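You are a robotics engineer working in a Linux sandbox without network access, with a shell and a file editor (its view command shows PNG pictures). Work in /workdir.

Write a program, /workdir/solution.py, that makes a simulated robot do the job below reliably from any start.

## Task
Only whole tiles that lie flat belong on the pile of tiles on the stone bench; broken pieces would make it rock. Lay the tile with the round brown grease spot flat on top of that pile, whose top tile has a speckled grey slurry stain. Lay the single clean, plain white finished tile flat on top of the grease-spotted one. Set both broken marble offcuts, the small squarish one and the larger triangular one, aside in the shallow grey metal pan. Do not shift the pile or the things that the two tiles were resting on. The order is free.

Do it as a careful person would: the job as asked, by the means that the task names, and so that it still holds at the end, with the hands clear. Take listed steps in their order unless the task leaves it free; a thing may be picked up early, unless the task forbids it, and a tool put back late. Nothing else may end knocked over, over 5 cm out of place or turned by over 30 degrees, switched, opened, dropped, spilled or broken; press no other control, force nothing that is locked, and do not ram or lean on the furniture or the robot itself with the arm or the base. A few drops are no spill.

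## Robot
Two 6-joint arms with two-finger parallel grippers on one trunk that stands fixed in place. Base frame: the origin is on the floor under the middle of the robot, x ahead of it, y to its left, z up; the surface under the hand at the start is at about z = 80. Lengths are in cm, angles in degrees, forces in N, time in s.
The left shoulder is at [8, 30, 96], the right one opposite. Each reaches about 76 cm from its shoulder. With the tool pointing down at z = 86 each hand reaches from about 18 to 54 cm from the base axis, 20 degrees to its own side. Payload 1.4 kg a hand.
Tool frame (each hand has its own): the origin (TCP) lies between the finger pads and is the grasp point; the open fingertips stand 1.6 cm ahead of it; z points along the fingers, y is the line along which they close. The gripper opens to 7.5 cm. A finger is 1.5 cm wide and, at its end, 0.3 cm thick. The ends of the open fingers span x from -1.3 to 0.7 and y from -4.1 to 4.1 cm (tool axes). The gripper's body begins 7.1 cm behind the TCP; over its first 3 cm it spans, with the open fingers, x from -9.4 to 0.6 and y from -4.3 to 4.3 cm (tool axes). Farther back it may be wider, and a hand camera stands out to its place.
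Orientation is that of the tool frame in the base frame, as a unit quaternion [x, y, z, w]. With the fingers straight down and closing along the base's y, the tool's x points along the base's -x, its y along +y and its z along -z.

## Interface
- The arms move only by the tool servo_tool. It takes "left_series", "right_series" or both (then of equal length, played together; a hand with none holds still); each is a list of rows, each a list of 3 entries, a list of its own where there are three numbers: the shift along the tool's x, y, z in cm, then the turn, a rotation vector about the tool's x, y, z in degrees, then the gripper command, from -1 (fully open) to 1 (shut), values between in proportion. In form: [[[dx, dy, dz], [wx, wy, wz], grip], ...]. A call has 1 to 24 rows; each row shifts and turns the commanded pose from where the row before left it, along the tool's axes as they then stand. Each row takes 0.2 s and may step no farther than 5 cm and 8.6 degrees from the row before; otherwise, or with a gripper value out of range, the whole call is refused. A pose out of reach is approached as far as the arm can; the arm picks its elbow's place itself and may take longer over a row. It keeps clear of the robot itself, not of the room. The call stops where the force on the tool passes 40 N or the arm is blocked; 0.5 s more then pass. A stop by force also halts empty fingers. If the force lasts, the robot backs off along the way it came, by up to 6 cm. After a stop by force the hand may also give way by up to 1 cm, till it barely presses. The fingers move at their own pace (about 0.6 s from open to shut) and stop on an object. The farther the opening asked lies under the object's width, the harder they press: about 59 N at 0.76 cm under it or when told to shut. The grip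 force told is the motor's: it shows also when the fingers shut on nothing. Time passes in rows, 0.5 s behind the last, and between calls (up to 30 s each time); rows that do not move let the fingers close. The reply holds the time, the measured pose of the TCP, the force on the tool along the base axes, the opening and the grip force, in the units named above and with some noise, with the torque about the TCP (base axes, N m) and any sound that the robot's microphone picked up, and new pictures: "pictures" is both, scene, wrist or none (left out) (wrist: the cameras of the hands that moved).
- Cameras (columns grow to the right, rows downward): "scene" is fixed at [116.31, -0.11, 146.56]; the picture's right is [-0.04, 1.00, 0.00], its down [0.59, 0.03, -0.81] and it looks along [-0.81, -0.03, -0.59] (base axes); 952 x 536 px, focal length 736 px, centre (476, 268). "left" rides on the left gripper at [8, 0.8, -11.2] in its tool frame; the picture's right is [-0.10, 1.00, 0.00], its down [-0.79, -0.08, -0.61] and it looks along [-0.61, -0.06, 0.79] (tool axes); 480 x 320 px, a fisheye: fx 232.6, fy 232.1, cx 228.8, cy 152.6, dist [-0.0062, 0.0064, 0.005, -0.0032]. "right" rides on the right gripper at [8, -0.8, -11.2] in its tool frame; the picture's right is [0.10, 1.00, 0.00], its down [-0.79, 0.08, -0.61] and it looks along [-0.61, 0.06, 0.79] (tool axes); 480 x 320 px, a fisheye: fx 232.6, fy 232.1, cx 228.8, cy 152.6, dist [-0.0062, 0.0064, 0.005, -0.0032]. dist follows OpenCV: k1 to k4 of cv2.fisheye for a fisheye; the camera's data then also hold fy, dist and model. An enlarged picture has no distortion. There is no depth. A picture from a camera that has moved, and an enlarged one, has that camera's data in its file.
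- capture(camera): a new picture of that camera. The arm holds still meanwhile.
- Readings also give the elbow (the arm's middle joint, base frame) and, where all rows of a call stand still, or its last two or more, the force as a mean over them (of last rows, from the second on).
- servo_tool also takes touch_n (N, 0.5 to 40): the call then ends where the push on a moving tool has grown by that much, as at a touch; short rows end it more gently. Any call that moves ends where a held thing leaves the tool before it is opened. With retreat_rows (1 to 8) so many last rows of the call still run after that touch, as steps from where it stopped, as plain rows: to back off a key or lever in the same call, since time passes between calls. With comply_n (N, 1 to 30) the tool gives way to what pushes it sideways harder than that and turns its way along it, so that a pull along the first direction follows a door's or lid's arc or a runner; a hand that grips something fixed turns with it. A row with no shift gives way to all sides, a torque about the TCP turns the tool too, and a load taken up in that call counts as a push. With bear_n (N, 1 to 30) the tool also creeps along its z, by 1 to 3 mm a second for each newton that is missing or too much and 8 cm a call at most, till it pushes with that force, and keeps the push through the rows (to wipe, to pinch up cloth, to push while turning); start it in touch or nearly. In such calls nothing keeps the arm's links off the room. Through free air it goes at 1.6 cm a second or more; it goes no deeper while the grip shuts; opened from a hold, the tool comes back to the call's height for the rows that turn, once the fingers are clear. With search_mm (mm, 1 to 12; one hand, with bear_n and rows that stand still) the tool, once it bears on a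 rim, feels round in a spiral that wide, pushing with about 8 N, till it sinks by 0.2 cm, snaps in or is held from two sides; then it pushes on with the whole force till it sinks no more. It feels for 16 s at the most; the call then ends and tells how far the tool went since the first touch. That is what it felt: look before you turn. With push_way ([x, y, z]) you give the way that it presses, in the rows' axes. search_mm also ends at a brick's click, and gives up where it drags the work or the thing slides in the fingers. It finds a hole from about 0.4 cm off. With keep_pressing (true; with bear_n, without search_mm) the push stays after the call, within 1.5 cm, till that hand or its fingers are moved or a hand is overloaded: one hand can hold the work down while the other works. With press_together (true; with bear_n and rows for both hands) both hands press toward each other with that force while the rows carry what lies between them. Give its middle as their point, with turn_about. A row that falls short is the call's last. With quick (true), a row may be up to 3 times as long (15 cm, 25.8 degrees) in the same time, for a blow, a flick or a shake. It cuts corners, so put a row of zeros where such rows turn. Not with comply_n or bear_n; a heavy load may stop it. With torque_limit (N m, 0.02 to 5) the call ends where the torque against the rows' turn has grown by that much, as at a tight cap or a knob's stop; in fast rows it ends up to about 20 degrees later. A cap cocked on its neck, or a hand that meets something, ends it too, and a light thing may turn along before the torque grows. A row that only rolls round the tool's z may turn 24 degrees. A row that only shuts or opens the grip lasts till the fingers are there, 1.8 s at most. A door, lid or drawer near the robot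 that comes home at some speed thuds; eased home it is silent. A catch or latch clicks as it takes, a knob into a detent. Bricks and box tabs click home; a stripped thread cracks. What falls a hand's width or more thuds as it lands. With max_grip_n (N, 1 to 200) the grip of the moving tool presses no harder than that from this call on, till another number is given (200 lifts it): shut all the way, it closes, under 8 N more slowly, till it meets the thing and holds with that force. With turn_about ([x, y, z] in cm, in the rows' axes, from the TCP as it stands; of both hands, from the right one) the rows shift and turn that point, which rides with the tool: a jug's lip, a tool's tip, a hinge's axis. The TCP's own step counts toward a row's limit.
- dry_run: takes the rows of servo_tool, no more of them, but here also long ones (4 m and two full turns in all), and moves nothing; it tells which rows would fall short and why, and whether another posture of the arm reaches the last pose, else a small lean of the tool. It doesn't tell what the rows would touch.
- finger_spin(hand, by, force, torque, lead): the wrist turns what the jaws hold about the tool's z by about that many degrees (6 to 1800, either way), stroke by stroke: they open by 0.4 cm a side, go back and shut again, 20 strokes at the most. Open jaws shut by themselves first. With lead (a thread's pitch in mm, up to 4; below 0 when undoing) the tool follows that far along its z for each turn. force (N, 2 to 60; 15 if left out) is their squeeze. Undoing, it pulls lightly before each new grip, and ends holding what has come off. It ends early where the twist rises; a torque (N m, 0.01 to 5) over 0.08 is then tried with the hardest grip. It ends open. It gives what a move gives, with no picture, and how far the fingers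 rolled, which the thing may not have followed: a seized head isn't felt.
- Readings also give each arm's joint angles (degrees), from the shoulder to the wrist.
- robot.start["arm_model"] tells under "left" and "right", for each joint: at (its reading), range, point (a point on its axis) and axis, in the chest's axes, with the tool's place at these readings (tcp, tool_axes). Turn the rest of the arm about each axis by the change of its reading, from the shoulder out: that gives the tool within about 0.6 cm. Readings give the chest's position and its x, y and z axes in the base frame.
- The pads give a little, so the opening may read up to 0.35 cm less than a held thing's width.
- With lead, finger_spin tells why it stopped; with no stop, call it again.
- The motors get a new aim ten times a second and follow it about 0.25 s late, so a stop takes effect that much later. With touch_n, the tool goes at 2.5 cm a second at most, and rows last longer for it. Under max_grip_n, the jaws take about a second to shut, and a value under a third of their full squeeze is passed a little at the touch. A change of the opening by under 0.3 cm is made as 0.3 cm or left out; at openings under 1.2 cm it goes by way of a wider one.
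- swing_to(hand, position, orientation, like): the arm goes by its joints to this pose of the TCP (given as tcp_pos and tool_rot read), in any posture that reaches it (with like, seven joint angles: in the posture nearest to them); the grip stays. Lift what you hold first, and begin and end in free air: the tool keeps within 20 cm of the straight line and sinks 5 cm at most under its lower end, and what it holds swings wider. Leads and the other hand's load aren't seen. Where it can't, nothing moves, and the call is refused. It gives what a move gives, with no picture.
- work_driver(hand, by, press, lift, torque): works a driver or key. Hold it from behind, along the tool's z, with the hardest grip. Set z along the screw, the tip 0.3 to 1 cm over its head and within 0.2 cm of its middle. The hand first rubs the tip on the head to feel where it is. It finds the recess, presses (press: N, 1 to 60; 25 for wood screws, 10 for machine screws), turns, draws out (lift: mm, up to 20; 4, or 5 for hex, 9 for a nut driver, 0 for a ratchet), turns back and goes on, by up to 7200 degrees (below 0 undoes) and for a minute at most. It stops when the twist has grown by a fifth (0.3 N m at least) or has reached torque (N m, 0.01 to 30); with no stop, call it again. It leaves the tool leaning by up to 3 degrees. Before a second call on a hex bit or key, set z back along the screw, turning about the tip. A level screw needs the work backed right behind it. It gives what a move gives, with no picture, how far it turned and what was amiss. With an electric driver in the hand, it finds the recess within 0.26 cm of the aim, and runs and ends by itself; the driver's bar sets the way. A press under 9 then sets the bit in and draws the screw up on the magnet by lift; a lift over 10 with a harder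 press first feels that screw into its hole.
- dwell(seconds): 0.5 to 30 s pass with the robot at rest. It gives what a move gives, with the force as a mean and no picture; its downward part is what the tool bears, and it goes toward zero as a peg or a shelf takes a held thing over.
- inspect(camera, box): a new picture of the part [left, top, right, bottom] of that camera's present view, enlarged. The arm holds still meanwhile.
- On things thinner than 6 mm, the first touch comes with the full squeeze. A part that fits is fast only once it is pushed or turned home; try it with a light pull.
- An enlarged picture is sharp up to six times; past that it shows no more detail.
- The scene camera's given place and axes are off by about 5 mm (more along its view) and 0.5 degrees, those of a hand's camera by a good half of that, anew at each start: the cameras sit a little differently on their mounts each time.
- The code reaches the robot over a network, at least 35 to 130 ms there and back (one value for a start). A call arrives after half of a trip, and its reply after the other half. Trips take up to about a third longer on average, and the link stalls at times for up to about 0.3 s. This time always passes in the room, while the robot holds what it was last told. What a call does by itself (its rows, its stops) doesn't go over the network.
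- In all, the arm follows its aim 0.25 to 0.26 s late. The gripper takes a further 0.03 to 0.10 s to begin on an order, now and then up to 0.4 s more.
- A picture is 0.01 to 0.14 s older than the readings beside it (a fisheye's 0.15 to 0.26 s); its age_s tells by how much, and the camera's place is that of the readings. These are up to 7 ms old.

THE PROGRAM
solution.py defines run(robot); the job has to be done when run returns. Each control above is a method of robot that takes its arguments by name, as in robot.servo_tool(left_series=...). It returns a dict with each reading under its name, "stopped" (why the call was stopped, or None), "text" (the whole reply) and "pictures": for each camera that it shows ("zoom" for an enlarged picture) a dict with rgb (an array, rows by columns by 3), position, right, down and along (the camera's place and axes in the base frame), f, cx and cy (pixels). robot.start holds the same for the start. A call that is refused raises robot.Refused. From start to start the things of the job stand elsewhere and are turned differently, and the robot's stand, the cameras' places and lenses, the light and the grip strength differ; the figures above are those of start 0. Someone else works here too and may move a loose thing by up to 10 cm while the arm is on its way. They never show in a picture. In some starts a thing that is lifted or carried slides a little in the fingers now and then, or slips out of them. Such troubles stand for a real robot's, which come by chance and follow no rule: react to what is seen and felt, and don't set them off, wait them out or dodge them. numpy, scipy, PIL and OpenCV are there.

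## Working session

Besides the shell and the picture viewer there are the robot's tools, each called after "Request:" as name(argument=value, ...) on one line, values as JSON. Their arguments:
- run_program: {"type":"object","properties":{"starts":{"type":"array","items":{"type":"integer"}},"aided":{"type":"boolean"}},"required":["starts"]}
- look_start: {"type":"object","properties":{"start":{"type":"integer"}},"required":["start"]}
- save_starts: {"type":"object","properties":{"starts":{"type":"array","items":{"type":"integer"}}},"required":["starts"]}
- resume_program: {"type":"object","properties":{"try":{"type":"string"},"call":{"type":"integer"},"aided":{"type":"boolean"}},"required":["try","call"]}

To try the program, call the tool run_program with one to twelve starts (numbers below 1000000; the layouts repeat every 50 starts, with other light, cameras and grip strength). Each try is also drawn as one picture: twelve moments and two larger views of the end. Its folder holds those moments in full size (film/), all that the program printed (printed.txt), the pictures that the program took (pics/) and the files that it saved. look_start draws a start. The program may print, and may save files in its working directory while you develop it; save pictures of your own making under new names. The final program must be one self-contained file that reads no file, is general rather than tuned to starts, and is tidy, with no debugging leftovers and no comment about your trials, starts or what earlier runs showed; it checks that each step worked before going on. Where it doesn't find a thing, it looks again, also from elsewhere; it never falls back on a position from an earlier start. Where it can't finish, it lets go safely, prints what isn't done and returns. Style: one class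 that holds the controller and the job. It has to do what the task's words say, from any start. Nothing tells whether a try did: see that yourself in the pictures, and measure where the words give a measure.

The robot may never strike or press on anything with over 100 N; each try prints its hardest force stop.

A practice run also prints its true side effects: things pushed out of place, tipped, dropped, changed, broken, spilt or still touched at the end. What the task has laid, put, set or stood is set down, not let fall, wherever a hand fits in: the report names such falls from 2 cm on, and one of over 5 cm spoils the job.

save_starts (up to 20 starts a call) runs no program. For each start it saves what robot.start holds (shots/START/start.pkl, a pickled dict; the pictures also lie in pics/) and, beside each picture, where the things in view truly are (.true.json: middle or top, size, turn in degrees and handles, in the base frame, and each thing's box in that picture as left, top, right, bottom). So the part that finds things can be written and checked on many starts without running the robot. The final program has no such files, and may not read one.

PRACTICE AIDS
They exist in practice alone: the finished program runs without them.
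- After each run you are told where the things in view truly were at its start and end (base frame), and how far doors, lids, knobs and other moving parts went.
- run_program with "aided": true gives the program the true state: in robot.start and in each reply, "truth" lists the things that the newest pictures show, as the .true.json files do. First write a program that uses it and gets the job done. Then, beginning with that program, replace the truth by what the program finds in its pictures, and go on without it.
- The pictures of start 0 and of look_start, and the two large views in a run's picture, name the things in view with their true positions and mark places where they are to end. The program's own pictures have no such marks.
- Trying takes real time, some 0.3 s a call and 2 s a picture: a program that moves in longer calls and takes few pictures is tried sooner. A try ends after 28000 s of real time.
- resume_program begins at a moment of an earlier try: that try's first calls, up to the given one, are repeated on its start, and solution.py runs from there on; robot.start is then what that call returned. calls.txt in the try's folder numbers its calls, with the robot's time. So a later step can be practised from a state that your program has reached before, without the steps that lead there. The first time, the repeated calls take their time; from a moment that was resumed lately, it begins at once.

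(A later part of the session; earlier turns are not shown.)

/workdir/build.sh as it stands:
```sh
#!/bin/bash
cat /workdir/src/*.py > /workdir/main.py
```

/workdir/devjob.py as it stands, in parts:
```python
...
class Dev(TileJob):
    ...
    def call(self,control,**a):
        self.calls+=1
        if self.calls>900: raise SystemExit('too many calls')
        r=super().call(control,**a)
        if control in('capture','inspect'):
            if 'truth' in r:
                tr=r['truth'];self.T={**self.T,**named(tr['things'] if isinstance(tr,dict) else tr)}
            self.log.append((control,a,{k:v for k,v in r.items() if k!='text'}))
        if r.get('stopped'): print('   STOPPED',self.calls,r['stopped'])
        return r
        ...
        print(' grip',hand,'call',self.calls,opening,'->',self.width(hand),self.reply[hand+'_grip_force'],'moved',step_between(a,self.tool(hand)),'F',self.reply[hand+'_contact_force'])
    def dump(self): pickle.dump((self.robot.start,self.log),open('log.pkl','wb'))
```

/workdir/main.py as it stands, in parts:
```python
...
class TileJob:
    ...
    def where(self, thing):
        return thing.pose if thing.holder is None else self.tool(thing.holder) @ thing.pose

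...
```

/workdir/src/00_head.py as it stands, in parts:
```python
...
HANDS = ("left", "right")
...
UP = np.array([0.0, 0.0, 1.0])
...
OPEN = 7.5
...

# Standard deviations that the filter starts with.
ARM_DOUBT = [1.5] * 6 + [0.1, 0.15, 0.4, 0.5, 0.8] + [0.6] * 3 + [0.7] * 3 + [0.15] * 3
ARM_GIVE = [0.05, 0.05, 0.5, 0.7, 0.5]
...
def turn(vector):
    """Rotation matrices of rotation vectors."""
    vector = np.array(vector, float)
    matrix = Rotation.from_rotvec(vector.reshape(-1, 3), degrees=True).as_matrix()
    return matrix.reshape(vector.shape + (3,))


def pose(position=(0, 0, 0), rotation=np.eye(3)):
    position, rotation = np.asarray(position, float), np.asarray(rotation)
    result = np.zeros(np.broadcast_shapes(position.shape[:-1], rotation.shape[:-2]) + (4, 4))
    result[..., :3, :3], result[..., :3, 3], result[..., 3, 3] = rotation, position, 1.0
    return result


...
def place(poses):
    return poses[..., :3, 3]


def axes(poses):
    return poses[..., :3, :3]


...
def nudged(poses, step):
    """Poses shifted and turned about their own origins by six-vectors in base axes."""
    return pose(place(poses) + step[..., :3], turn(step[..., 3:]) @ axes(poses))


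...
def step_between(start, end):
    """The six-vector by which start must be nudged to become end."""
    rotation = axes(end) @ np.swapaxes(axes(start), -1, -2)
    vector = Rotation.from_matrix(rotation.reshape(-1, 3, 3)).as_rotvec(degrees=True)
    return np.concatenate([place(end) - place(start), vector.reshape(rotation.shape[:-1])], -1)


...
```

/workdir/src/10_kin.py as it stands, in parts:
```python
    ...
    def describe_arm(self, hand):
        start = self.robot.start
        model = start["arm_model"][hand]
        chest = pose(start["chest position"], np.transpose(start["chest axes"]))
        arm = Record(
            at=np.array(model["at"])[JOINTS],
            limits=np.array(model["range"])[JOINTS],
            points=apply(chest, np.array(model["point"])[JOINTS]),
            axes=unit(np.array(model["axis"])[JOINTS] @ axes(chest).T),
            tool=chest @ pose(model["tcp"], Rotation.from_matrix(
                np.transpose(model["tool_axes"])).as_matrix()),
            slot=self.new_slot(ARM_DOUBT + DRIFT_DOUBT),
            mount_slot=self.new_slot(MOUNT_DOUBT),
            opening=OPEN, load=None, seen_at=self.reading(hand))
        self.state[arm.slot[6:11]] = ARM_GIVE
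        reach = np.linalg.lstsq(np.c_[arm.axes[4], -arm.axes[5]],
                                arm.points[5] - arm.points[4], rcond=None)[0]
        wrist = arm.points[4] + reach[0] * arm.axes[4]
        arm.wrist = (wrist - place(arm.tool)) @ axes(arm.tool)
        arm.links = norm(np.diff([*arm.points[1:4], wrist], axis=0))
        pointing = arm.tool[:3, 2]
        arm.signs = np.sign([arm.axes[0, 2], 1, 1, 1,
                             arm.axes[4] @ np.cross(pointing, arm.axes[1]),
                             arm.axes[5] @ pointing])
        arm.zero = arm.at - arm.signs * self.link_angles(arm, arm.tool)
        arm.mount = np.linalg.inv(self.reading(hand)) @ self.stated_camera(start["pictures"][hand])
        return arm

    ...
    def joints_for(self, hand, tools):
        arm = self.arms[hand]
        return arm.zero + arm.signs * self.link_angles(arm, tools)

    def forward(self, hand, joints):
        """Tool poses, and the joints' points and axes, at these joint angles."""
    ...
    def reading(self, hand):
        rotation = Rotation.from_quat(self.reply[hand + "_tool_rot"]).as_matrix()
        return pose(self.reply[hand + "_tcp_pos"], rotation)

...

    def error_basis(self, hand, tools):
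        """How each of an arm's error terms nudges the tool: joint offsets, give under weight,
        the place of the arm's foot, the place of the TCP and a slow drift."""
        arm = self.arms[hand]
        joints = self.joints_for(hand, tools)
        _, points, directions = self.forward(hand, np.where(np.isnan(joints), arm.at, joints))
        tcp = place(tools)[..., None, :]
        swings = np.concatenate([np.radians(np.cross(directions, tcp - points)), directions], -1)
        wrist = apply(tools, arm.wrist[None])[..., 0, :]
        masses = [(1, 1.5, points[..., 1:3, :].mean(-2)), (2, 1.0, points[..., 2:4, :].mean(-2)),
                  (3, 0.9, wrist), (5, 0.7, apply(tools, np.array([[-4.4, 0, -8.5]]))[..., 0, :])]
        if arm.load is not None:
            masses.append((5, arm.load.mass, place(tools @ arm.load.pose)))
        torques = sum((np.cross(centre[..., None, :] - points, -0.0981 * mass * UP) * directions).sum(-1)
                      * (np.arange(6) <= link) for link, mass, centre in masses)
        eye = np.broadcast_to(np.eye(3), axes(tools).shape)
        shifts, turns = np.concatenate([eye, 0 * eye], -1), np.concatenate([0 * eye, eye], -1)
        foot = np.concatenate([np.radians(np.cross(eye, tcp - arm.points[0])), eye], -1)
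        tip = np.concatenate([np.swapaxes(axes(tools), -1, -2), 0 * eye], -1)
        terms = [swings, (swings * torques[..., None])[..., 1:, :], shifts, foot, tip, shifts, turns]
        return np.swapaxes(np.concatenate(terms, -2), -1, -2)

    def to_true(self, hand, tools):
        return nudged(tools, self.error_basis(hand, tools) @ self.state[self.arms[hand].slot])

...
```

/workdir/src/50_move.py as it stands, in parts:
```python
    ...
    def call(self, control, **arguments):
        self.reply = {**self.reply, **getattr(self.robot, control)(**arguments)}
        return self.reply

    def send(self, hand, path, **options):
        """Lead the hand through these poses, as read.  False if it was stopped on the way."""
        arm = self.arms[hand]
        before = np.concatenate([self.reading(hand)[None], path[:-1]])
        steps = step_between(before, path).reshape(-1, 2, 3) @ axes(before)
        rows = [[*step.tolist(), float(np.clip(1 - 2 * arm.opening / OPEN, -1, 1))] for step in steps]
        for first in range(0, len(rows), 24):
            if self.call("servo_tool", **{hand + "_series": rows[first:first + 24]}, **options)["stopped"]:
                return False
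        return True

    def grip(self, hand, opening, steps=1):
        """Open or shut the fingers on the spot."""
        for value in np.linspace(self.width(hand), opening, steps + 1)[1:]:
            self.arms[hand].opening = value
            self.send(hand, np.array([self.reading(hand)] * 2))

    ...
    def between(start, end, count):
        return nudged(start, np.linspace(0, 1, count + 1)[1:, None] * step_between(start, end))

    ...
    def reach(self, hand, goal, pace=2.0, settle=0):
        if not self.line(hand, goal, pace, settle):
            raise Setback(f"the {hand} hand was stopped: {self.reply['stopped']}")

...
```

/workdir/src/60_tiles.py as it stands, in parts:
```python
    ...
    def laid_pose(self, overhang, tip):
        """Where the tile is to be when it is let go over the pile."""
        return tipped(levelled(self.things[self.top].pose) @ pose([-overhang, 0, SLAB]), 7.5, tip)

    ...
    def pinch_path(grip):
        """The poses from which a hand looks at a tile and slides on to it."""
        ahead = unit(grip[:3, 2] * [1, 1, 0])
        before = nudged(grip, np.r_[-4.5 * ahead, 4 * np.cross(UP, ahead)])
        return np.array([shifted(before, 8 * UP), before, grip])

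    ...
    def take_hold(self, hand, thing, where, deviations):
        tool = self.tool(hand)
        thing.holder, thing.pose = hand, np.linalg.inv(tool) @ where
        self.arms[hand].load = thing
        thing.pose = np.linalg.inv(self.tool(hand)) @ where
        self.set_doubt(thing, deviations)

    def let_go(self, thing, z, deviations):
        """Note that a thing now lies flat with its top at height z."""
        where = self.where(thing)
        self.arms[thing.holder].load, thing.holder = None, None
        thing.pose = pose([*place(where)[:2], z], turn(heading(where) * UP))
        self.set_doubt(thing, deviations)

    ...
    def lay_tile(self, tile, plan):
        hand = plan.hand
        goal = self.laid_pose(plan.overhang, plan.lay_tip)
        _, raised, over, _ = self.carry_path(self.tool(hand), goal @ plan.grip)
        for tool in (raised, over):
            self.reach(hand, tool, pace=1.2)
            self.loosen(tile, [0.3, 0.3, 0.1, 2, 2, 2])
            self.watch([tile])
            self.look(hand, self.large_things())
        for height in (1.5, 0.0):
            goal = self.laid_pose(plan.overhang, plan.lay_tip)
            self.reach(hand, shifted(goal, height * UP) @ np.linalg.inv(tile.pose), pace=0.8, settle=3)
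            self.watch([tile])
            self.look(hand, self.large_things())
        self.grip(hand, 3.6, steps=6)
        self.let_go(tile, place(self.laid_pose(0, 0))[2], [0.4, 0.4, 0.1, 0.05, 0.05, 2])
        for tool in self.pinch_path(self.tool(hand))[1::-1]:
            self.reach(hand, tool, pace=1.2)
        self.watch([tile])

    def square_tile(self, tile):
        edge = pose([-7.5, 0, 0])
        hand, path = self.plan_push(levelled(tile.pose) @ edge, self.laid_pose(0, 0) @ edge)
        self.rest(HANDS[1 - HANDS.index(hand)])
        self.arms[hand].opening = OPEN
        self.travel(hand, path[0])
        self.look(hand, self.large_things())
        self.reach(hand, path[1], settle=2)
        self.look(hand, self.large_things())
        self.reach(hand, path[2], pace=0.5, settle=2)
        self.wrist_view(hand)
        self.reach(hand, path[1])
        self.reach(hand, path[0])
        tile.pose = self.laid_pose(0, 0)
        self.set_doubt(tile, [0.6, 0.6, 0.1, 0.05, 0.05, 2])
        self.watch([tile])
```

Request:
run_program(starts=[0], aided=true)

```text
start 0: the program ran to its end; ended at 145 s after 129 calls; force stops 0; side effects: none; picture: runs/006_start0/film.png
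truly, at the start (base frame, cm): grease-spotted tile middle [58.5, -15.2, 87.5], turned 90.0 degrees; slurry-stained tile middle [59.0, 5.0, 90.5], turned 90.0 degrees; finished tile middle [56.4, 27.5, 93.0], turned 90.0 degrees; marble offcut middle [47.3, 15.8, 80.5], turned 153.0 degrees; settling pan middle [42.0, -9.0, 81.1], turned 180.0 degrees; marble offcut middle [49.1, -35.7, 80.5], turned 98.0 degrees; drying rack middle [59.0, -20.0, 83.5], turned 90.0 degrees; spare polishing wheel middle [56.5, 27.9, 86.2], turned 90.0 degrees; batch card middle [68.0, -53.0, 80.1], turned -90.0 degrees; raw tile middle [59.0, 5.0, 88.5], turned 90.0 degrees; raw tile middle [59.0, 5.0, 89.5], turned 90.0 degrees; raw tile middle [59.0, 5.0, 87.5], turned 90.0 degrees; raw tile middle [59.0, 5.0, 84.5], turned 90.0 degrees; raw tile middle [59.0, 5.0, 83.5], turned 90.0 degrees; raw tile middle [59.0, 5.0, 82.5], turned 90.0 degrees; raw tile middle [59.0, 5.0, 81.5], turned 90.0 degrees
truly, at the end (base frame, cm): grease-spotted tile middle [59.5, 5.2, 91.5], turned 90.0 degrees; slurry-stained tile middle [59.2, 5.0, 90.5], turned 90.0 degrees; finished tile middle [43.8, 4.9, 81.7], turned 91.0 degrees; marble offcut middle [47.3, 15.8, 80.5], turned 153.0 degrees; settling pan middle [42.0, -9.0, 81.1], turned -180.0 degrees; marble offcut middle [49.1, -35.7, 80.5], turned 98.0 degrees; raw tile middle [59.2, 5.0, 89.5], turned 90.0 degrees; raw tile middle [59.1, 5.0, 88.5], turned 90.0 degrees; raw tile middle [59.1, 5.0, 87.5], turned 90.0 degrees; raw tile middle [59.1, 5.0, 84.5], turned 90.0 degrees; raw tile middle [60.6, 5.0, 86.5], turned 90.0 degrees; raw tile middle [60.6, 5.0, 85.5], turned 90.0 degrees; raw tile middle [59.1, 5.0, 83.5], turned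 90.0 degrees; raw tile middle [59.0, 5.0, 82.5], turned 90.0 degrees; raw tile middle [59.0, 5.0, 81.5], turned 90.0 degrees; raw tile middle [59.0, 5.0, 80.5], turned 90.0 degrees
, -2.1] w 0.99
 obs 28 call 99 scene 
     finished 0.78 [-0.25  0.02 -0.07]/0.0 tilt 0.1/1
 obs 29 call 100 right dtool [ 0.    0.02 -0.01 -0.01 -0.    0.09]
     pile     0.00 [-0.1  -0.   -0.03]/-0.0
     grease-s 0.24 [-0.14  0.02 -0.15]/0.5
     finished 0.88 [-0.27  0.04 -0.08]/0.1 tilt 0.1/1
     rack     0.88 [-0. -0.  0.]/-0.0
     pan      1.00 [ 0.   -0.    0.02]/-0.0
 reach right call 104 [49.33  1.57 92.52] miss [ 0.02 -0.03  0.01  0.82 -0.24 -0.07] F [1.8, 2.8, -5.8] w 0.99
 obs 30 call 105 scene 
     finished 0.78 [-0.24  0.01 -0.14]/0.3 tilt 0.8/1
 obs 31 call 106 right dtool [-0.01  0.01  0.01 -0.03  0.    0.06]
     pile     0.00 [-0.1  -0.   -0.03]/-0.0
     grease-s 0.72 [-0.14  0.02 -0.15]/0.5
     finished 0.69 [-0.25  0.02 -0.14]/0.3 tilt 0.8/1
     rack     1.00 [-0. -0.  0.]/-0.0
     pan      1.00 [ 0.   -0.    0.02]/-0.0
 grip right call 112 3.6 -> 3.65 1.3 moved [-0.04  0.04  1.57  3.55 -2.32  0.04] F [0.7, -0.1, -5.6]
 reach right call 113 [44.79  1.51 94.4 ] miss [ 0.01 -0.09  0.14 -0.06 -1.74  0.2 ] F [2.0, 1.4, -7.6] w 3.65
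 reach right call 114 [ 44.79   1.51 102.4 ] miss [-0.47 -0.93  0.09  1.01 -0.44  0.27] F [-0.8, 0.3, -5.8] w 3.62
 obs 32 call 115 scene 
     finished 0.25 [ 3.18  1.32 -4.35]/6.2 tilt 0.0/36
 reach right call 117 [44.35  4.97 97.54] miss [-0.13  0.13  0.04 -0.    0.25  0.23] F [-1.8, -0.1, 0.2] w 7.49
 obs 33 call 118 right dtool [-0.01  0.02 -0.02 -0.06  0.12  0.31]
     finished 0.37 [ 9.48 -0.38  5.55]/-12.8 tilt 0.0/45
     rack     0.85 [-0.01 -0.    0.01]/-0.0
     wheel    0.93 [ 0.    0.   -0.05]/90.0
     pan      1.00 [ 0.01 -0.    0.02]/-0.0
 reach right call 121 [44.35  4.97 92.54] miss [ 0.1  -0.11 -0.19 -0.31 -0.   -0.14] F [5.4, 7.7, 1.1] w 7.49
 obs 34 call 122 right dtool [-0.05 -0.04  0.01 -0.05  0.01 -0.03]
     pile     0.00 [-0.1  -0.   -0.03]/-0.0
     grease-s 0.00 [-0.34  0.02 -0.05]/0.5
     finished 0.53 [ 9.48 -0.38  5.55]/-12.8 tilt 0.0/45
     rack     0.79 [-0.01 -0.    0.01]/0.0
     wheel    0.95 [ 0.    0.   -0.05]/90.0
     pan      0.76 [ 0.01 -0.    0.02]/-0.0
 reach right call 125 [49.73  5.14 92.54] miss [-0.02  0.11  1.02  0.23 -0.52  0.35] F [-8.5, -6.5, 2.6] w 7.49
 reach right call 127 [44.35  4.97 92.54] miss [ 0.23 -0.51 -3.35 -2.38  2.93 -0.22] F [7.5, 7.3, 0.5] w 7.49
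 reach right call 128 [44.35  4.97 97.54] miss [-0.24 -0.08 -0.28  0.69 -0.02 -0.06] F [2.3, 3.3, -1.6] w 7.49
 obs 35 call 129 scene 
     finished 0.59 [15.6   0.12 10.68]/-0.7 tilt 0.0/11
```

```bash
cd /workdir; head -230 runs/006_start0/printed.txt | grep -v "^     \(rack\|wheel\|pan\)"
```

```text
 obs 1 call 1 scene 
     pile     1.00 [ 0.01 -0.01 -0.01]/0.0
     grease-s 0.94 [-0.   -0.01  0.  ]/-0.0
     finished 1.00 [-0.01  0.02  0.01]/-0.0
 reach left call 3 [ 34.  24. 104.] miss [-0.06  0.04  0.23  0.14 -0.1  -0.04] F [1.8, 0.3, 0.8] w 7.49
 obs 2 call 4 left dtool [ 0.26 -0.26  0.5  -0.18 -2.15 -2.05]
     pile     1.00 [ 0.01 -0.   -0.02]/0.0
     grease-s 0.49 [-0.   -0.01  0.  ]/-0.0
     finished 0.98 [-0.01  0.01  0.01]/-0.0
 reach left call 6 [ 38.   8. 104.] miss [ 0.08 -0.07  0.25  0.09 -0.51 -0.27] F [-3.3, 2.3, -1.5] w 7.49
 obs 3 call 7 left dtool [ 0.2   0.11  0.02  0.03  0.39 -0.28]
     pile     1.00 [ 0.   -0.   -0.02]/-0.0
     grease-s 0.95 [-0.01 -0.01 -0.  ]/0.0
     finished 0.96 [-0.    0.01  0.02]/-0.0
 reach left call 9 [ 30.  44. 102.] miss [ 0.05  0.01  0.04 -0.15 -0.26  0.19] F [3.5, -0.1, 1.7] w 7.49
 reach right call 11 [ 34. -24. 104.] miss [-0.04 -0.01  0.07 -0.12 -0.1  -0.07] F [3.7, -0.6, 2.1] w 7.49
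 obs 4 call 12 right dtool [-0.09 -0.26 -0.01 -0.49  1.3  -0.45]
     pile     1.00 [ 0.   -0.   -0.02]/-0.0
     grease-s 1.00 [-0.   -0.01 -0.01]/0.0
     finished 0.89 [-0.01  0.01  0.02]/-0.0
 reach right call 14 [ 38.  -8. 104.] miss [ 0.13  0.19  0.14  0.43 -0.05  0.36] F [1.6, 0.1, 0.8] w 7.49
 obs 5 call 15 right dtool [-0.05 -0.1  -0.06 -0.67  0.01  0.1 ]
     pile     0.93 [ 0.   -0.   -0.03]/-0.0
     grease-s 1.00 [-0.   -0.01 -0.  ]/0.0
     finished 1.00 [-0.01  0.02  0.02]/-0.0
 reach right call 17 [ 30. -44. 102.] miss [-0.02 -0.04  0.03 -0.48 -0.38 -0.27] F [2.2, -1.4, 1.0] w 7.49
 reach right call 19 [ 47.63 -10.61  96.1 ] miss [-0.18 -0.    0.01 -0.02 -0.25  0.24] F [0.6, 2.1, 1.6] w 4.29
 obs 6 call 20 right dtool [ 0.54  0.45  0.15 -0.29 -0.21  0.72]
     pile     1.00 [ 0.   -0.   -0.03]/-0.0
     grease-s 0.73 [ 0.   -0.01 -0.  ]/0.0
     finished 0.70 [-0.01  0.02  0.02]/-0.0
 reach right call 22 [ 47.64 -10.61  88.1 ] miss [ 0.05  0.   -0.03 -0.35 -0.07  0.04] F [-2.2, -1.1, 2.7] w 4.29
 obs 7 call 23 right dtool [-0.04 -0.09 -0.09 -0.16  0.29 -0.05]
     grease-s 0.98 [ 0.   -0.01 -0.  ]/0.0
 reach right call 25 [ 52.14 -10.61  88.1 ] miss [-0.04  0.07 -0.07  0.39 -0.11  0.21] F [-2.5, -0.2, 3.3] w 4.29
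 obs 8 call 26 right dtool [-0.01 -0.02  0.08  0.04 -0.08  0.03]
     grease-s 0.80 [ 0.   -0.01 -0.  ]/-0.0
 grip right call 32 0.0 -> 0.99 56.5 moved [-0.02 -0.04 -0.23 -0.8   0.35  0.03] F [-1.3, -1.0, 1.0]
right [-6.4  4.6 -0.5] 2.5 0.0 3.4000000000000012
 reach right call 33 [ 52.09 -10.58  95.97] miss [-0.19 -0.2  -3.94 -2.44  5.83  0.56] F [1.6, 2.4, -8.8] w 0.99
 obs 9 call 34 scene 
     grease-s 0.95 [ 0.21 -0.    0.25]/0.1 tilt 8.3/9
 obs 10 call 35 right dtool [-0.    0.02  0.05  0.17 -0.16  0.05]
     grease-s 0.63 [0.24 0.02 0.3 ]/0.1 tilt 8.3/9
 reach right call 36 [49.2   9.6  95.97] miss [ 0.04 -0.24  1.88  0.52 -3.22 -0.81] F [-3.9, -8.6, -1.5] w 0.99
 obs 11 call 37 scene 
     grease-s 0.78 [0.03 0.   0.17]/0.1 tilt 4.3/4
 obs 12 call 38 right dtool [ 0.09 -0.08 -0.02 -0.07 -0.13 -0.18]
     pile     0.90 [ 0.   -0.   -0.03]/-0.0
     grease-s 0.49 [ 0.09 -0.06  0.18]/0.1 tilt 4.4/4
 reach right call 42 [49.19  9.82 93.01] miss [-0.02  0.01 -0.14 -0.03  0.08 -0.01] F [1.7, 1.1, -3.9] w 0.99
 obs 13 call 43 scene 
     grease-s 0.78 [0.04 0.   0.11]/-0.2 tilt 0.2/1
 obs 14 call 44 right dtool [ 0.02  0.01 -0.04  0.01 -0.05  0.06]
     pile     0.00 [ 0.   -0.   -0.03]/-0.0
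     grease-s 0.64 [0.05 0.01 0.12]/-0.1 tilt 0.2/1
 reach right call 48 [49.2   9.82 91.46] miss [ 0.09 -0.01  0.12  0.07 -0.3  -0.08] F [-4.9, -5.9, -1.7] w 0.99
 obs 15 call 49 scene 
     grease-s 0.78 [ 0.12 -0.08  0.23]/-0.2 tilt 0.5/1
 obs 16 call 50 right dtool [-0.    0.   -0.01 -0.03 -0.03  0.01]
     grease-s 0.71 [ 0.1  -0.08  0.21]/-0.2 tilt 0.4/1
 grip right call 56 3.6 -> 3.58 0.0 moved [ 0.11  0.33  1.02  0.67 -1.4   0.2 ] F [-0.8, -0.2, -2.2]
 reach right call 57 [44.82 10.17 92.8 ] miss [ 0.11  0.15  0.34  0.87 -0.74  0.4 ] F [3.2, 5.2, -2.0] w 3.58
 reach right call 58 [ 44.82  10.17 100.8 ] miss [-0.18 -0.24 -0.22 -0.63  0.11  0.03] F [0.2, -1.4, -2.9] w 3.58
 obs 17 call 59 scene 
     grease-s 0.89 [ 0.09 -0.05  0.01]/-0.1
 reach right call 61 [44.45  5.06 96.7 ] miss [ 0.02  0.13  0.08  0.47 -0.04  0.02] F [-3.7, -5.4, -2.7] w 7.46
 obs 18 call 62 right dtool [ 0.13  0.08  0.13  0.19 -0.16  0.34]
     grease-s 0.69 [ 0.02 -0.05 -0.06]/-0.1
     finished 0.80 [-0.01  0.02  0.02]/-0.0
 reach right call 64 [44.45  5.06 91.7 ] miss [-0.05  0.    0.04  0.15  0.29  0.05] F [-3.3, -5.0, 0.1] w 7.46
 obs 19 call 65 right dtool [-0.01 -0.04 -0.13 -0.1   0.08 -0.1 ]
     grease-s 0.98 [ 0.02 -0.05 -0.06]/-0.1
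     finished 0.91 [-0.    0.02  0.02]/-0.0
 reach right call 67 [49.97  5.   91.66] miss [-0.08  0.01 -0.01  0.07  0.05  0.36] F [-3.2, -1.6, 0.6] w 7.46
 reach right call 69 [44.45  5.06 91.7 ] miss [ 1.27 -0.21 -0.96 -0.38 -0.36 -0.79] F [1.8, 0.9, -0.7] w 7.46
 reach right call 70 [44.45  5.06 96.7 ] miss [ 0.09 -0.04 -0.61 -0.49 -0.13 -0.21] F [-0.1, -1.6, -2.4] w 7.46
 obs 20 call 71 scene 
     grease-s 0.99 [-0.08  0.01 -0.1 ]/0.5
 reach right call 73 [ 45.49  23.92 101.02] miss [-0.15  0.03 -0.62 -0.27  0.24 -0.14] F [-3.7, -11.6, 2.0] w 3.17
 obs 21 call 74 right dtool [-0.05 -0.09  0.26  0.24 -0.12 -0.18]
     pile     0.00 [-0.1  -0.   -0.03]/-0.0
     grease-s 1.00 [-0.12  0.02 -0.13]/0.5
     finished 0.66 [-0.    0.02  0.02]/-0.0
 reach right call 77 [45.5  23.92 93.02] miss [ 0.04  0.01  0.04  0.42 -0.09 -0.11] F [-2.1, -3.4, 2.2] w 3.17
 obs 22 call 78 right dtool [ 0.03  0.1  -0.04  0.14  0.12  0.02]
     pile     0.25 [-0.1  -0.   -0.03]/-0.0
     grease-s 0.87 [-0.12  0.02 -0.13]/0.5
     finished 0.47 [-0.    0.02  0.02]/-0.0
 reach right call 82 [50.   23.92 93.02] miss [ 0.04  0.04 -0.07 -0.02  0.01  0.03] F [-1.1, -1.3, 0.1] w 3.17
 obs 23 call 83 right dtool [ 0.12 -0.03 -0.09 -0.13 -0.1  -0.04]
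     grease-s 1.00 [-0.13  0.02 -0.14]/0.5
     finished 0.83 [-0.    0.02  0.02]/-0.0
 grip right call 89 0.0 -> 0.99 35.9 moved [ 0.03  0.01  0.3   0.86 -0.52  0.06] F [0.6, 0.4, 1.5]
right [-6.4 -3.6 -0.5] 0.0 0.0 3.4000000000000012
 reach right call 90 [50.2  23.95 97.43] miss [-0.1  -0.18 -3.6  -3.7   2.16  0.1 ] F [-0.4, -0.9, -1.7] w 0.99
 obs 24 call 91 scene 
     finished 0.72 [-0.26  0.1  -0.04]/0.2 tilt 3.9/4
 obs 25 call 92 right dtool [ 0.02  0.05  0.    0.05 -0.   -0.  ]
     finished 0.92 [-0.28  0.13 -0.06]/0.2 tilt 3.8/4
 reach right call 93 [49.    1.53 97.43] miss [-0.49  0.09 -3.13 -4.85  4.16  0.23] F [2.7, 4.0, -4.0] w 0.99
 obs 26 call 94 scene 
     finished 0.82 [-0.3  -0.01 -0.08]/0.3 tilt 6.1/6
 obs 27 call 95 right dtool [ 0.02  0.09 -0.17  0.17  0.02  0.07]
     pile     0.00 [-0.1  -0.   -0.03]/-0.0
     grease-s 0.38 [-0.13  0.02 -0.15]/0.5
     finished 0.88 [-0.3   0.07 -0.17]/0.4 tilt 6.0/6
 reach right call 98 [49.37  1.5  94.05] miss [ 0.11  0.01 -0.02 -0.18 -0.03 -0.31] F [-1.8, -2.3, -2.1] w 0.99
 obs 28 call 99 scene 
     finished 0.78 [-0.25  0.02 -0.07]/0.0 tilt 0.1/1
 obs 29 call 100 right dtool [ 0.    0.02 -0.01 -0.01 -0.    0.09]
     pile     0.00 [-0.1  -0.   -0.03]/-0.0
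     grease-s 0.24 [-0.14  0.02 -0.15]/0.5
     finished 0.88 [-0.27  0.04 -0.08]/0.1 tilt 0.1/1
 reach right call 104 [49.33  1.57 92.52] miss [ 0.02 -0.03  0.01  0.82 -0.24 -0.07] F [1.8, 2.8, -5.8] w 0.99
 obs 30 call 105 scene 
     finished 0.78 [-0.24  0.01 -0.14]/0.3 tilt 0.8/1
 obs 31 call 106 right dtool [-0.01  0.01  0.01 -0.03  0.    0.06]
     pile     0.00 [-0.1  -0.   -0.03]/-0.0
     grease-s 0.72 [-0.14  0.02 -0.15]/0.5
     finished 0.69 [-0.25  0.02 -0.14]/0.3 tilt 0.8/1
 grip right call 112 3.6 -> 3.65 1.3 moved [-0.04  0.04  1.57  3.55 -2.32  0.04] F [0.7, -0.1, -5.6]
 reach right call 113 [44.79  1.51 94.4 ] miss [ 0.01 -0.09  0.14 -0.06 -1.74  0.2 ] F [2.0, 1.4, -7.6] w 3.65
 reach right call 114 [ 44.79   1.51 102.4 ] miss [-0.47 -0.93  0.09  1.01 -0.44  0.27] F [-0.8, 0.3, -5.8] w 3.62
 obs 32 call 115 scene 
     finished 0.25 [ 3.18  1.32 -4.35]/6.2 tilt 0.0/36
 reach right call 117 [44.35  4.97 97.54] miss [-0.13  0.13  0.04 -0.    0.25  0.23] F [-1.8, -0.1, 0.2] w 7.49
 obs 33 call 118 right dtool [-0.01  0.02 -0.02 -0.06  0.12  0.31]
     finished 0.37 [ 9.48 -0.38  5.55]/-12.8 tilt 0.0/45
 reach right call 121 [44.35  4.97 92.54] miss [ 0.1  -0.11 -0.19 -0.31 -0.   -0.14] F [5.4, 7.7, 1.1] w 7.49
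 obs 34 call 122 right dtool [-0.05 -0.04  0.01 -0.05  0.01 -0.03]
     pile     0.00 [-0.1  -0.   -0.03]/-0.0
     grease-s 0.00 [-0.34  0.02 -0.05]/0.5
     finished 0.53 [ 9.48 -0.38  5.55]/-12.8 tilt 0.0/45
 reach right call 125 [49.73  5.14 92.54] miss [-0.02  0.11  1.02  0.23 -0.52  0.35] F [-8.5, -6.5, 2.6] w 7.49
 reach right call 127 [44.35  4.97 92.54] miss [ 0.23 -0.51 -3.35 -2.38  2.93 -0.22] F [7.5, 7.3, 0.5] w 7.49
 reach right call 128 [44.35  4.97 97.54] miss [-0.24 -0.08 -0.28  0.69 -0.02 -0.06] F [2.3, 3.3, -1.6] w 7.49
 obs 35 call 129 scene 
     finished 0.59 [15.6   0.12 10.68]/-0.7 tilt 0.0/11
```

View /workdir/runs/006_start0/film.png

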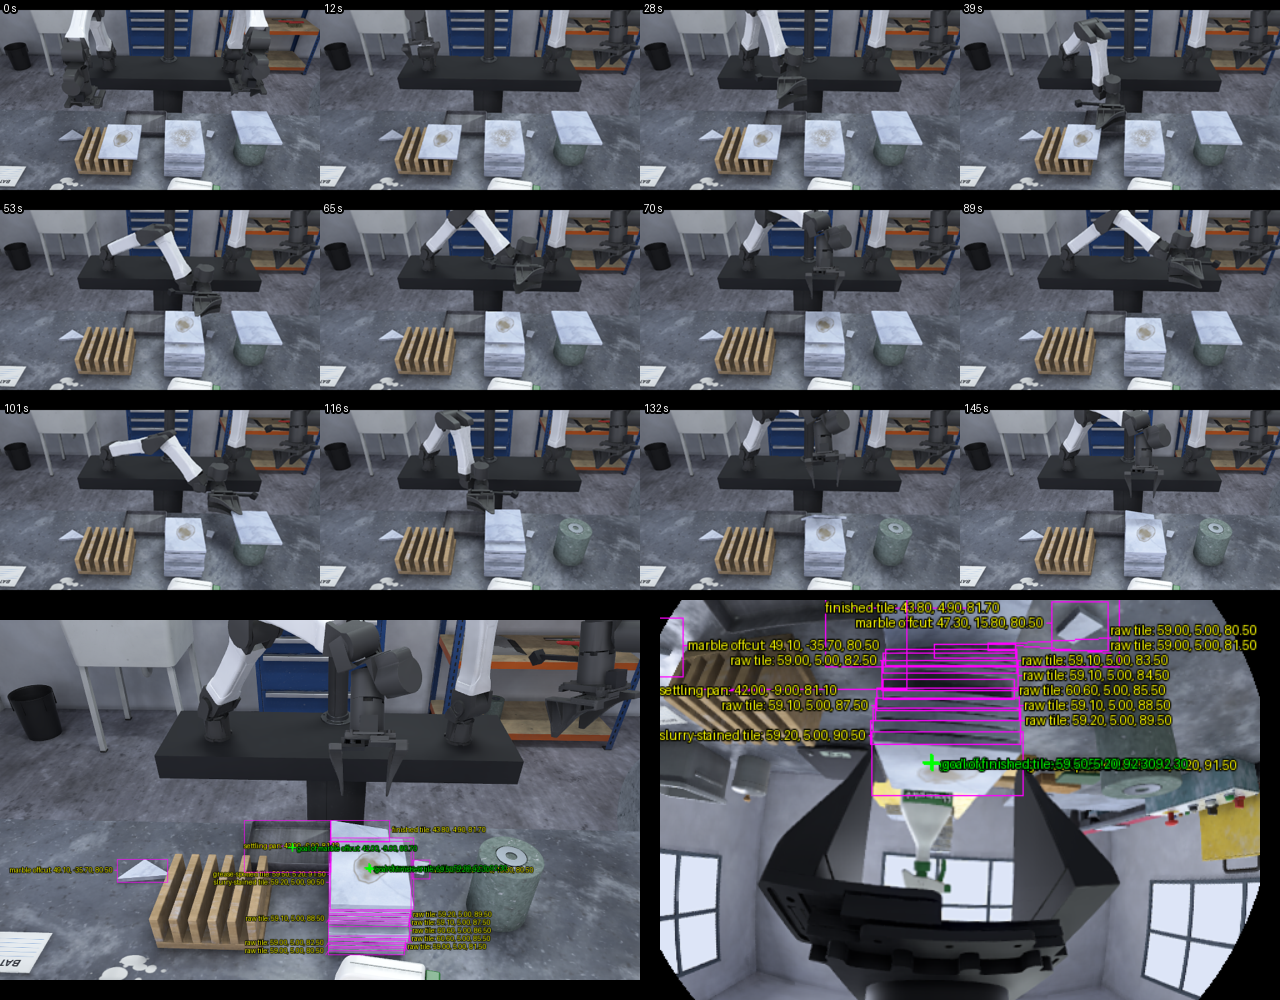

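```bash
cd /workdir; python - <<'EOF'
p='src/10_kin.py';s=open(p).read()
a=s.index('    def error_basis');b=s.index('    def to_true')
s=s[:a]+'''    def strains(self, hand, tools):
        """How a degree at each joint nudges the tool, and the joints' torques in N m from the
        arm's own weight and from its load."""
        arm = self.arms[hand]
        joints = self.joints_for(hand, tools)
        _, points, directions = self.forward(hand, np.where(np.isnan(joints), arm.at, joints))
        swings = np.radians(np.cross(directions, place(tools)[..., None, :] - points))

        def torques(link, mass, centre):
            moments = np.cross(centre[..., None, :] - points, -0.0981 * mass * UP)
            return (moments * directions).sum(-1) * (np.arange(6) <= link)

        own = (torques(1, 1.5, points[..., 1:3, :].mean(-2)) + torques(2, 1.0, points[..., 2:4, :].mean(-2))
               + torques(3, 0.9, place(tools @ pose(arm.wrist)))
               + torques(5, 0.7, place(tools @ pose([-4.4, 0, -8.5]))))
        load = torques(5, arm.borne * arm.load.mass, place(tools @ arm.load.pose)) if arm.load else 0 * own
        return np.concatenate([swings, directions], -1), own, load

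    def error_basis(self, hand, tools):
        """How each of an arm's error terms nudges the tool: joint offsets, give under weight,
        the place of the arm's foot, the place of the TCP and a slow drift."""
        swings, own, load = self.strains(hand, tools)
        eye = np.broadcast_to(np.eye(3), axes(tools).shape)
        shifts, turns = np.concatenate([eye, 0 * eye], -1), np.concatenate([0 * eye, eye], -1)
        span = place(tools)[..., None, :] - self.arms[hand].points[0]
        foot = np.concatenate([np.radians(np.cross(eye, span)), eye], -1)
        tip = np.concatenate([np.swapaxes(axes(tools), -1, -2), 0 * eye], -1)
        give = (swings * (own + load)[..., None])[..., 1:, :]
        return np.swapaxes(np.concatenate([swings, give, shifts, foot, tip, shifts, turns], -2), -1, -2)

    def to_command(self, hand, tools):
        """Where to aim so that the soft joints bring a loaded hand to these readings."""
        swings, _, load = self.strains(hand, tools)
        return nudged(tools, -(swings * (load * SOFTNESS)[..., None]).sum(-2))

'''+s[b:]
open(p,'w').write(s)
p='src/00_head.py';s=open(p).read()
s=s.replace("opening=OPEN, load=None,","opening=OPEN, load=None, borne=0.0,")
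s=s.replace('''
# Standard deviations''','''
# Degrees that each joint's motor yields per N m.
SOFTNESS = np.array([0.72, 0.72, 0.72, 1.4, 5.7, 5.7])

# Standard deviations''')
open(p,'w').write(s)
p='src/10_kin.py';s=open(p).read()
s=s.replace("opening=OPEN, load=None,","opening=OPEN, load=None, borne=0.0,")
open(p,'w').write(s)
p='src/50_move.py';s=open(p).read()
a=s.index('    def send');b=s.index('    def grip')
s=s[:a]+'''    def steer(self, hand, aims, **options):
        """Send the steps from each aim to the next.  False if the hand was stopped on the way."""
        steps = step_between(aims[:-1], aims[1:]).reshape(-1, 2, 3) @ axes(aims[:-1])
        grip = float(np.clip(1 - 2 * self.arms[hand].opening / OPEN, -1, 1))
        rows = [[*step.tolist(), grip] for step in steps]
        for first in range(0, len(rows), 24):
            if self.call("servo_tool", **{hand + "_series": rows[first:first + 24]}, **options)["stopped"]:
                return False
        return True

    def send(self, hand, path, **options):
        """Lead the hand from its present reading through these."""
        return self.steer(hand, self.to_command(hand, np.concatenate([self.reading(hand)[None], path])), **options)

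    def bear(self, hand, share):
        """Take up a share of the load's weight, or hand it over, without moving."""
        before = self.to_command(hand, self.reading(hand))
        self.arms[hand].borne = share
        after = self.to_command(hand, self.reading(hand))
        return self.steer(hand, np.concatenate([before[None], self.between(before, after, 5)]))

'''+s[b:]
open(p,'w').write(s)
p='src/60_tiles.py';s=open(p).read()
s=s.replace('''        tool = self.tool(hand)
        thing.holder, thing.pose = hand, np.linalg.inv(tool) @ where
        self.arms[hand].load = thing
        thing.pose = np.linalg.inv(self.tool(hand)) @ where
''','''        thing.holder, thing.pose = hand, np.linalg.inv(self.tool(hand)) @ where
        self.arms[hand].load, self.arms[hand].borne = thing, 0.0
''')
s=s.replace('''        for tool in (raised, over):
            self.reach(hand, tool, pace=1.2)
''','''        self.bear(hand, 1.0)
        for tool in (raised, over):
            self.reach(hand, tool, pace=1.2, settle=2)
''')
s=s.replace('''        self.grip(hand, 3.6, steps=6)
        self.let_go(tile, place(self.laid_pose(0, 0))[2], [0.4, 0.4, 0.1, 0.05, 0.05, 2])
        for tool in self.pinch_path(self.tool(hand))[1::-1]:
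            self.reach(hand, tool, pace=1.2)
''','''        here = self.tool(hand)
        self.bear(hand, 0.0)
        self.let_go(tile, place(self.laid_pose(0, 0))[2], [0.4, 0.4, 0.1, 0.05, 0.05, 2])
        for opening in (1.6, 2.4, 3.4, 5.0):
            self.grip(hand, opening)
            self.reach(hand, here)
        for tool in self.pinch_path(here)[::-1]:
            self.reach(hand, tool, pace=1.2, settle=1)
''')
s=s.replace("self.laid_pose(0, 0) @ edge)","self.laid_pose(0.4, 0) @ edge)")
open(p,'w').write(s)
p='devjob.py';s=open(p).read()
s=s.replace('''        r=super().call(control,**a)
''','''        if not hasattr(self,'cmd'): self.cmd={h:self.reading(h) for h in HANDS};self.soft=[]
        r=super().call(control,**a)
        for h in HANDS:
            for d,w,g in a.get(h+'_series',[]): self.cmd[h]=self.cmd[h]@pose(d,turn(w))
            if h+'_series' in a: self.soft.append((self.calls,h,self.joints_for(h,self.cmd[h]),self.joints_for(h,self.reading(h)),self.strains(h,self.reading(h))[2],place(self.tool(h))))
''')
s=s.replace("    def dump(self): pickle.dump((self.robot.start,self.log),open('log.pkl','wb'))","""    def bear(self,hand,share):
        a=self.tool(hand);r=super().bear(hand,share)
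        print(' bear',hand,'call',self.calls,share,'moved',step_between(a,self.tool(hand)),'F',self.reply[hand+'_contact_force'],self.reply[hand+'_grip_force']);return r
    def dump(self): pickle.dump((self.robot.start,self.log),open('log.pkl','wb'));pickle.dump(self.soft,open('soft.pkl','wb'))""")
open(p,'w').write(s)
EOF
./build.sh; cat >> solution.py <<'EOF'
    print('\n'*2000)
EOF
timeout 60 python -c "import solution"
```

```text
(no output)
```

Request:
run_program(starts=[0,3], aided=true)

```text
start 0: the program ran to its end; ended at 163 s after 153 calls; force stops 0; side effects: none; picture: runs/007_start0/film.png
truly, at the start (base frame, cm): grease-spotted tile middle [58.5, -15.2, 87.5], turned 90.0 degrees; slurry-stained tile middle [59.0, 5.0, 90.5], turned 90.0 degrees; finished tile middle [56.4, 27.5, 93.0], turned 90.0 degrees; marble offcut middle [47.3, 15.8, 80.5], turned 153.0 degrees; settling pan middle [42.0, -9.0, 81.1], turned 180.0 degrees; marble offcut middle [49.1, -35.7, 80.5], turned 98.0 degrees; drying rack middle [59.0, -20.0, 83.5], turned 90.0 degrees; spare polishing wheel middle [56.5, 27.9, 86.2], turned 90.0 degrees; batch card middle [68.0, -53.0, 80.1], turned -90.0 degrees; raw tile middle [59.0, 5.0, 88.5], turned 90.0 degrees; raw tile middle [59.0, 5.0, 89.5], turned 90.0 degrees; raw tile middle [59.0, 5.0, 87.5], turned 90.0 degrees; raw tile middle [59.0, 5.0, 84.5], turned 90.0 degrees; raw tile middle [59.0, 5.0, 83.5], turned 90.0 degrees; raw tile middle [59.0, 5.0, 82.5], turned 90.0 degrees; raw tile middle [59.0, 5.0, 81.5], turned 90.0 degrees
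truly, at the end (base frame, cm): grease-spotted tile middle [58.7, 5.2, 91.4], turned 90.0 degrees; slurry-stained tile middle [59.1, 5.0, 90.4], turned 90.0 degrees; finished tile middle [58.5, 5.1, 92.4], turned 91.0 degrees; marble offcut middle [47.3, 15.8, 80.5], turned 153.0 degrees; settling pan middle [42.0, -9.0, 81.1], turned 180.0 degrees; marble offcut middle [49.1, -35.7, 80.5], turned 98.0 degrees; raw tile middle [59.1, 5.0, 89.4], turned 90.0 degrees; raw tile middle [59.1, 5.0, 88.5], turned 90.0 degrees; raw tile middle [59.1, 5.0, 87.5], turned 90.0 degrees; raw tile middle [60.6, 5.0, 86.5], turned 90.0 degrees; raw tile middle [59.1, 5.0, 84.5], turned 90.0 degrees; raw tile middle [60.6, 5.0, 85.5], turned 90.0 degrees; raw tile middle [59.0, 5.0, 83.5], turned 90.0 degrees; raw tile middle [59.0, 5.0, 82.5], turned 90.0 degrees; raw tile middle [59.0, 5.0, 81.5], turned 90.0 degrees; raw tile middle [59.0, 5.0, 80.5], turned 90.0 degrees
-0.    0.01]/-0.0
     wheel    0.93 [ 0.   -0.   -0.05]/-90.0
     pan      1.00 [ 0.   -0.    0.02]/-0.0
 reach right call 149 [49.18  5.19 92.59] miss [0.26 0.16 0.08 0.44 0.08 0.05] F [-1.7, 1.1, 1.9] w 7.49
 reach right call 151 [44.42  4.99 92.62] miss [ 0.88 -0.41 -0.63 -0.63 -0.71 -0.57] F [3.5, 3.4, 0.7] w 7.49
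 reach right call 152 [44.42  4.99 97.62] miss [ 0.11 -0.1  -0.37 -0.33 -0.38 -0.48] F [7.8, 9.1, 3.0] w 7.49
 obs 35 call 153 scene 
     finished 0.93 [-0.05  0.02 -0.01]/0.0

start 3: the program ran to its end; ended at 168 s after 155 calls; force stops 0; side effects: none; picture: runs/007_start3/film.png
truly, at the start (base frame, cm): grease-spotted tile middle [53.5, -15.2, 87.5], turned 90.0 degrees; slurry-stained tile middle [54.0, 5.0, 90.5], turned 90.0 degrees; finished tile middle [51.4, 27.5, 93.0], turned 90.0 degrees; marble offcut middle [38.2, 12.5, 80.5], turned -141.0 degrees; settling pan middle [35.4, -8.1, 81.1], turned 166.0 degrees; marble offcut middle [35.8, -33.5, 80.5], turned 49.0 degrees; drying rack middle [54.0, -20.0, 83.5], turned 90.0 degrees; spare polishing wheel middle [51.5, 27.9, 86.2], turned 90.0 degrees; batch card middle [63.0, -53.0, 80.1], turned -90.0 degrees; raw tile middle [54.0, 5.0, 88.5], turned 90.0 degrees; raw tile middle [54.0, 5.0, 89.5], turned 90.0 degrees; raw tile middle [54.0, 5.0, 87.5], turned 90.0 degrees; raw tile middle [54.0, 5.0, 84.5], turned 90.0 degrees; raw tile middle [54.0, 5.0, 83.5], turned 90.0 degrees; raw tile middle [54.0, 5.0, 82.5], turned 90.0 degrees; raw tile middle [54.0, 5.0, 81.5], turned 90.0 degrees
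truly, at the end (base frame, cm): grease-spotted tile middle [53.7, 5.2, 91.5], turned 90.0 degrees; slurry-stained tile middle [54.2, 5.0, 90.5], turned 90.0 degrees; finished tile middle [53.4, 5.2, 92.5], turned 90.0 degrees; marble offcut middle [38.2, 12.5, 80.5], turned -141.0 degrees; settling pan middle [35.4, -8.1, 81.1], turned 166.0 degrees; marble offcut middle [35.8, -33.5, 80.5], turned 49.0 degrees; raw tile middle [54.1, 5.0, 89.5], turned 90.0 degrees; raw tile middle [54.1, 5.0, 88.5], turned 90.0 degrees; raw tile middle [54.1, 5.0, 87.5], turned 90.0 degrees; raw tile middle [54.1, 5.0, 84.5], turned 90.0 degrees; raw tile middle [55.6, 5.0, 86.5], turned 90.0 degrees; raw tile middle [55.6, 5.0, 85.5], turned 90.0 degrees; raw tile middle [54.0, 5.0, 83.5], turned 90.0 degrees; raw tile middle [54.0, 5.0, 82.5], turned 90.0 degrees; raw tile middle [54.0, 5.0, 81.5], turned 90.0 degrees; raw tile middle [54.0, 5.0, 80.5], turned 90.0 degrees
truly, parts that move: green belt button slides from 0 (shut) to 5 (open) mm: -0 at the start, -0 to -0 on the way, -0 at the end
.01]/-0.0
     wheel    0.97 [ 0.   -0.   -0.05]/-90.0
     pan      1.00 [ 0.   -0.    0.02]/-0.0
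 reach right call 151 [44.25  4.95 92.43] miss [0.19 0.05 0.04 0.19 0.05 0.05] F [-3.8, -3.0, -0.4] w 7.49
 reach right call 153 [39.34  4.85 92.51] miss [ 0.9  -0.04 -0.75 -0.34 -0.68 -0.82] F [-3.0, -5.9, -2.0] w 7.49
 reach right call 154 [39.34  4.85 97.51] miss [-0.02 -0.15 -0.36 -0.37 -0.35 -0.34] F [-3.0, -4.6, -3.1] w 7.49
 obs 35 call 155 scene 
     finished 0.94 [ 0.01 -0.15 -0.26]/0.5
```

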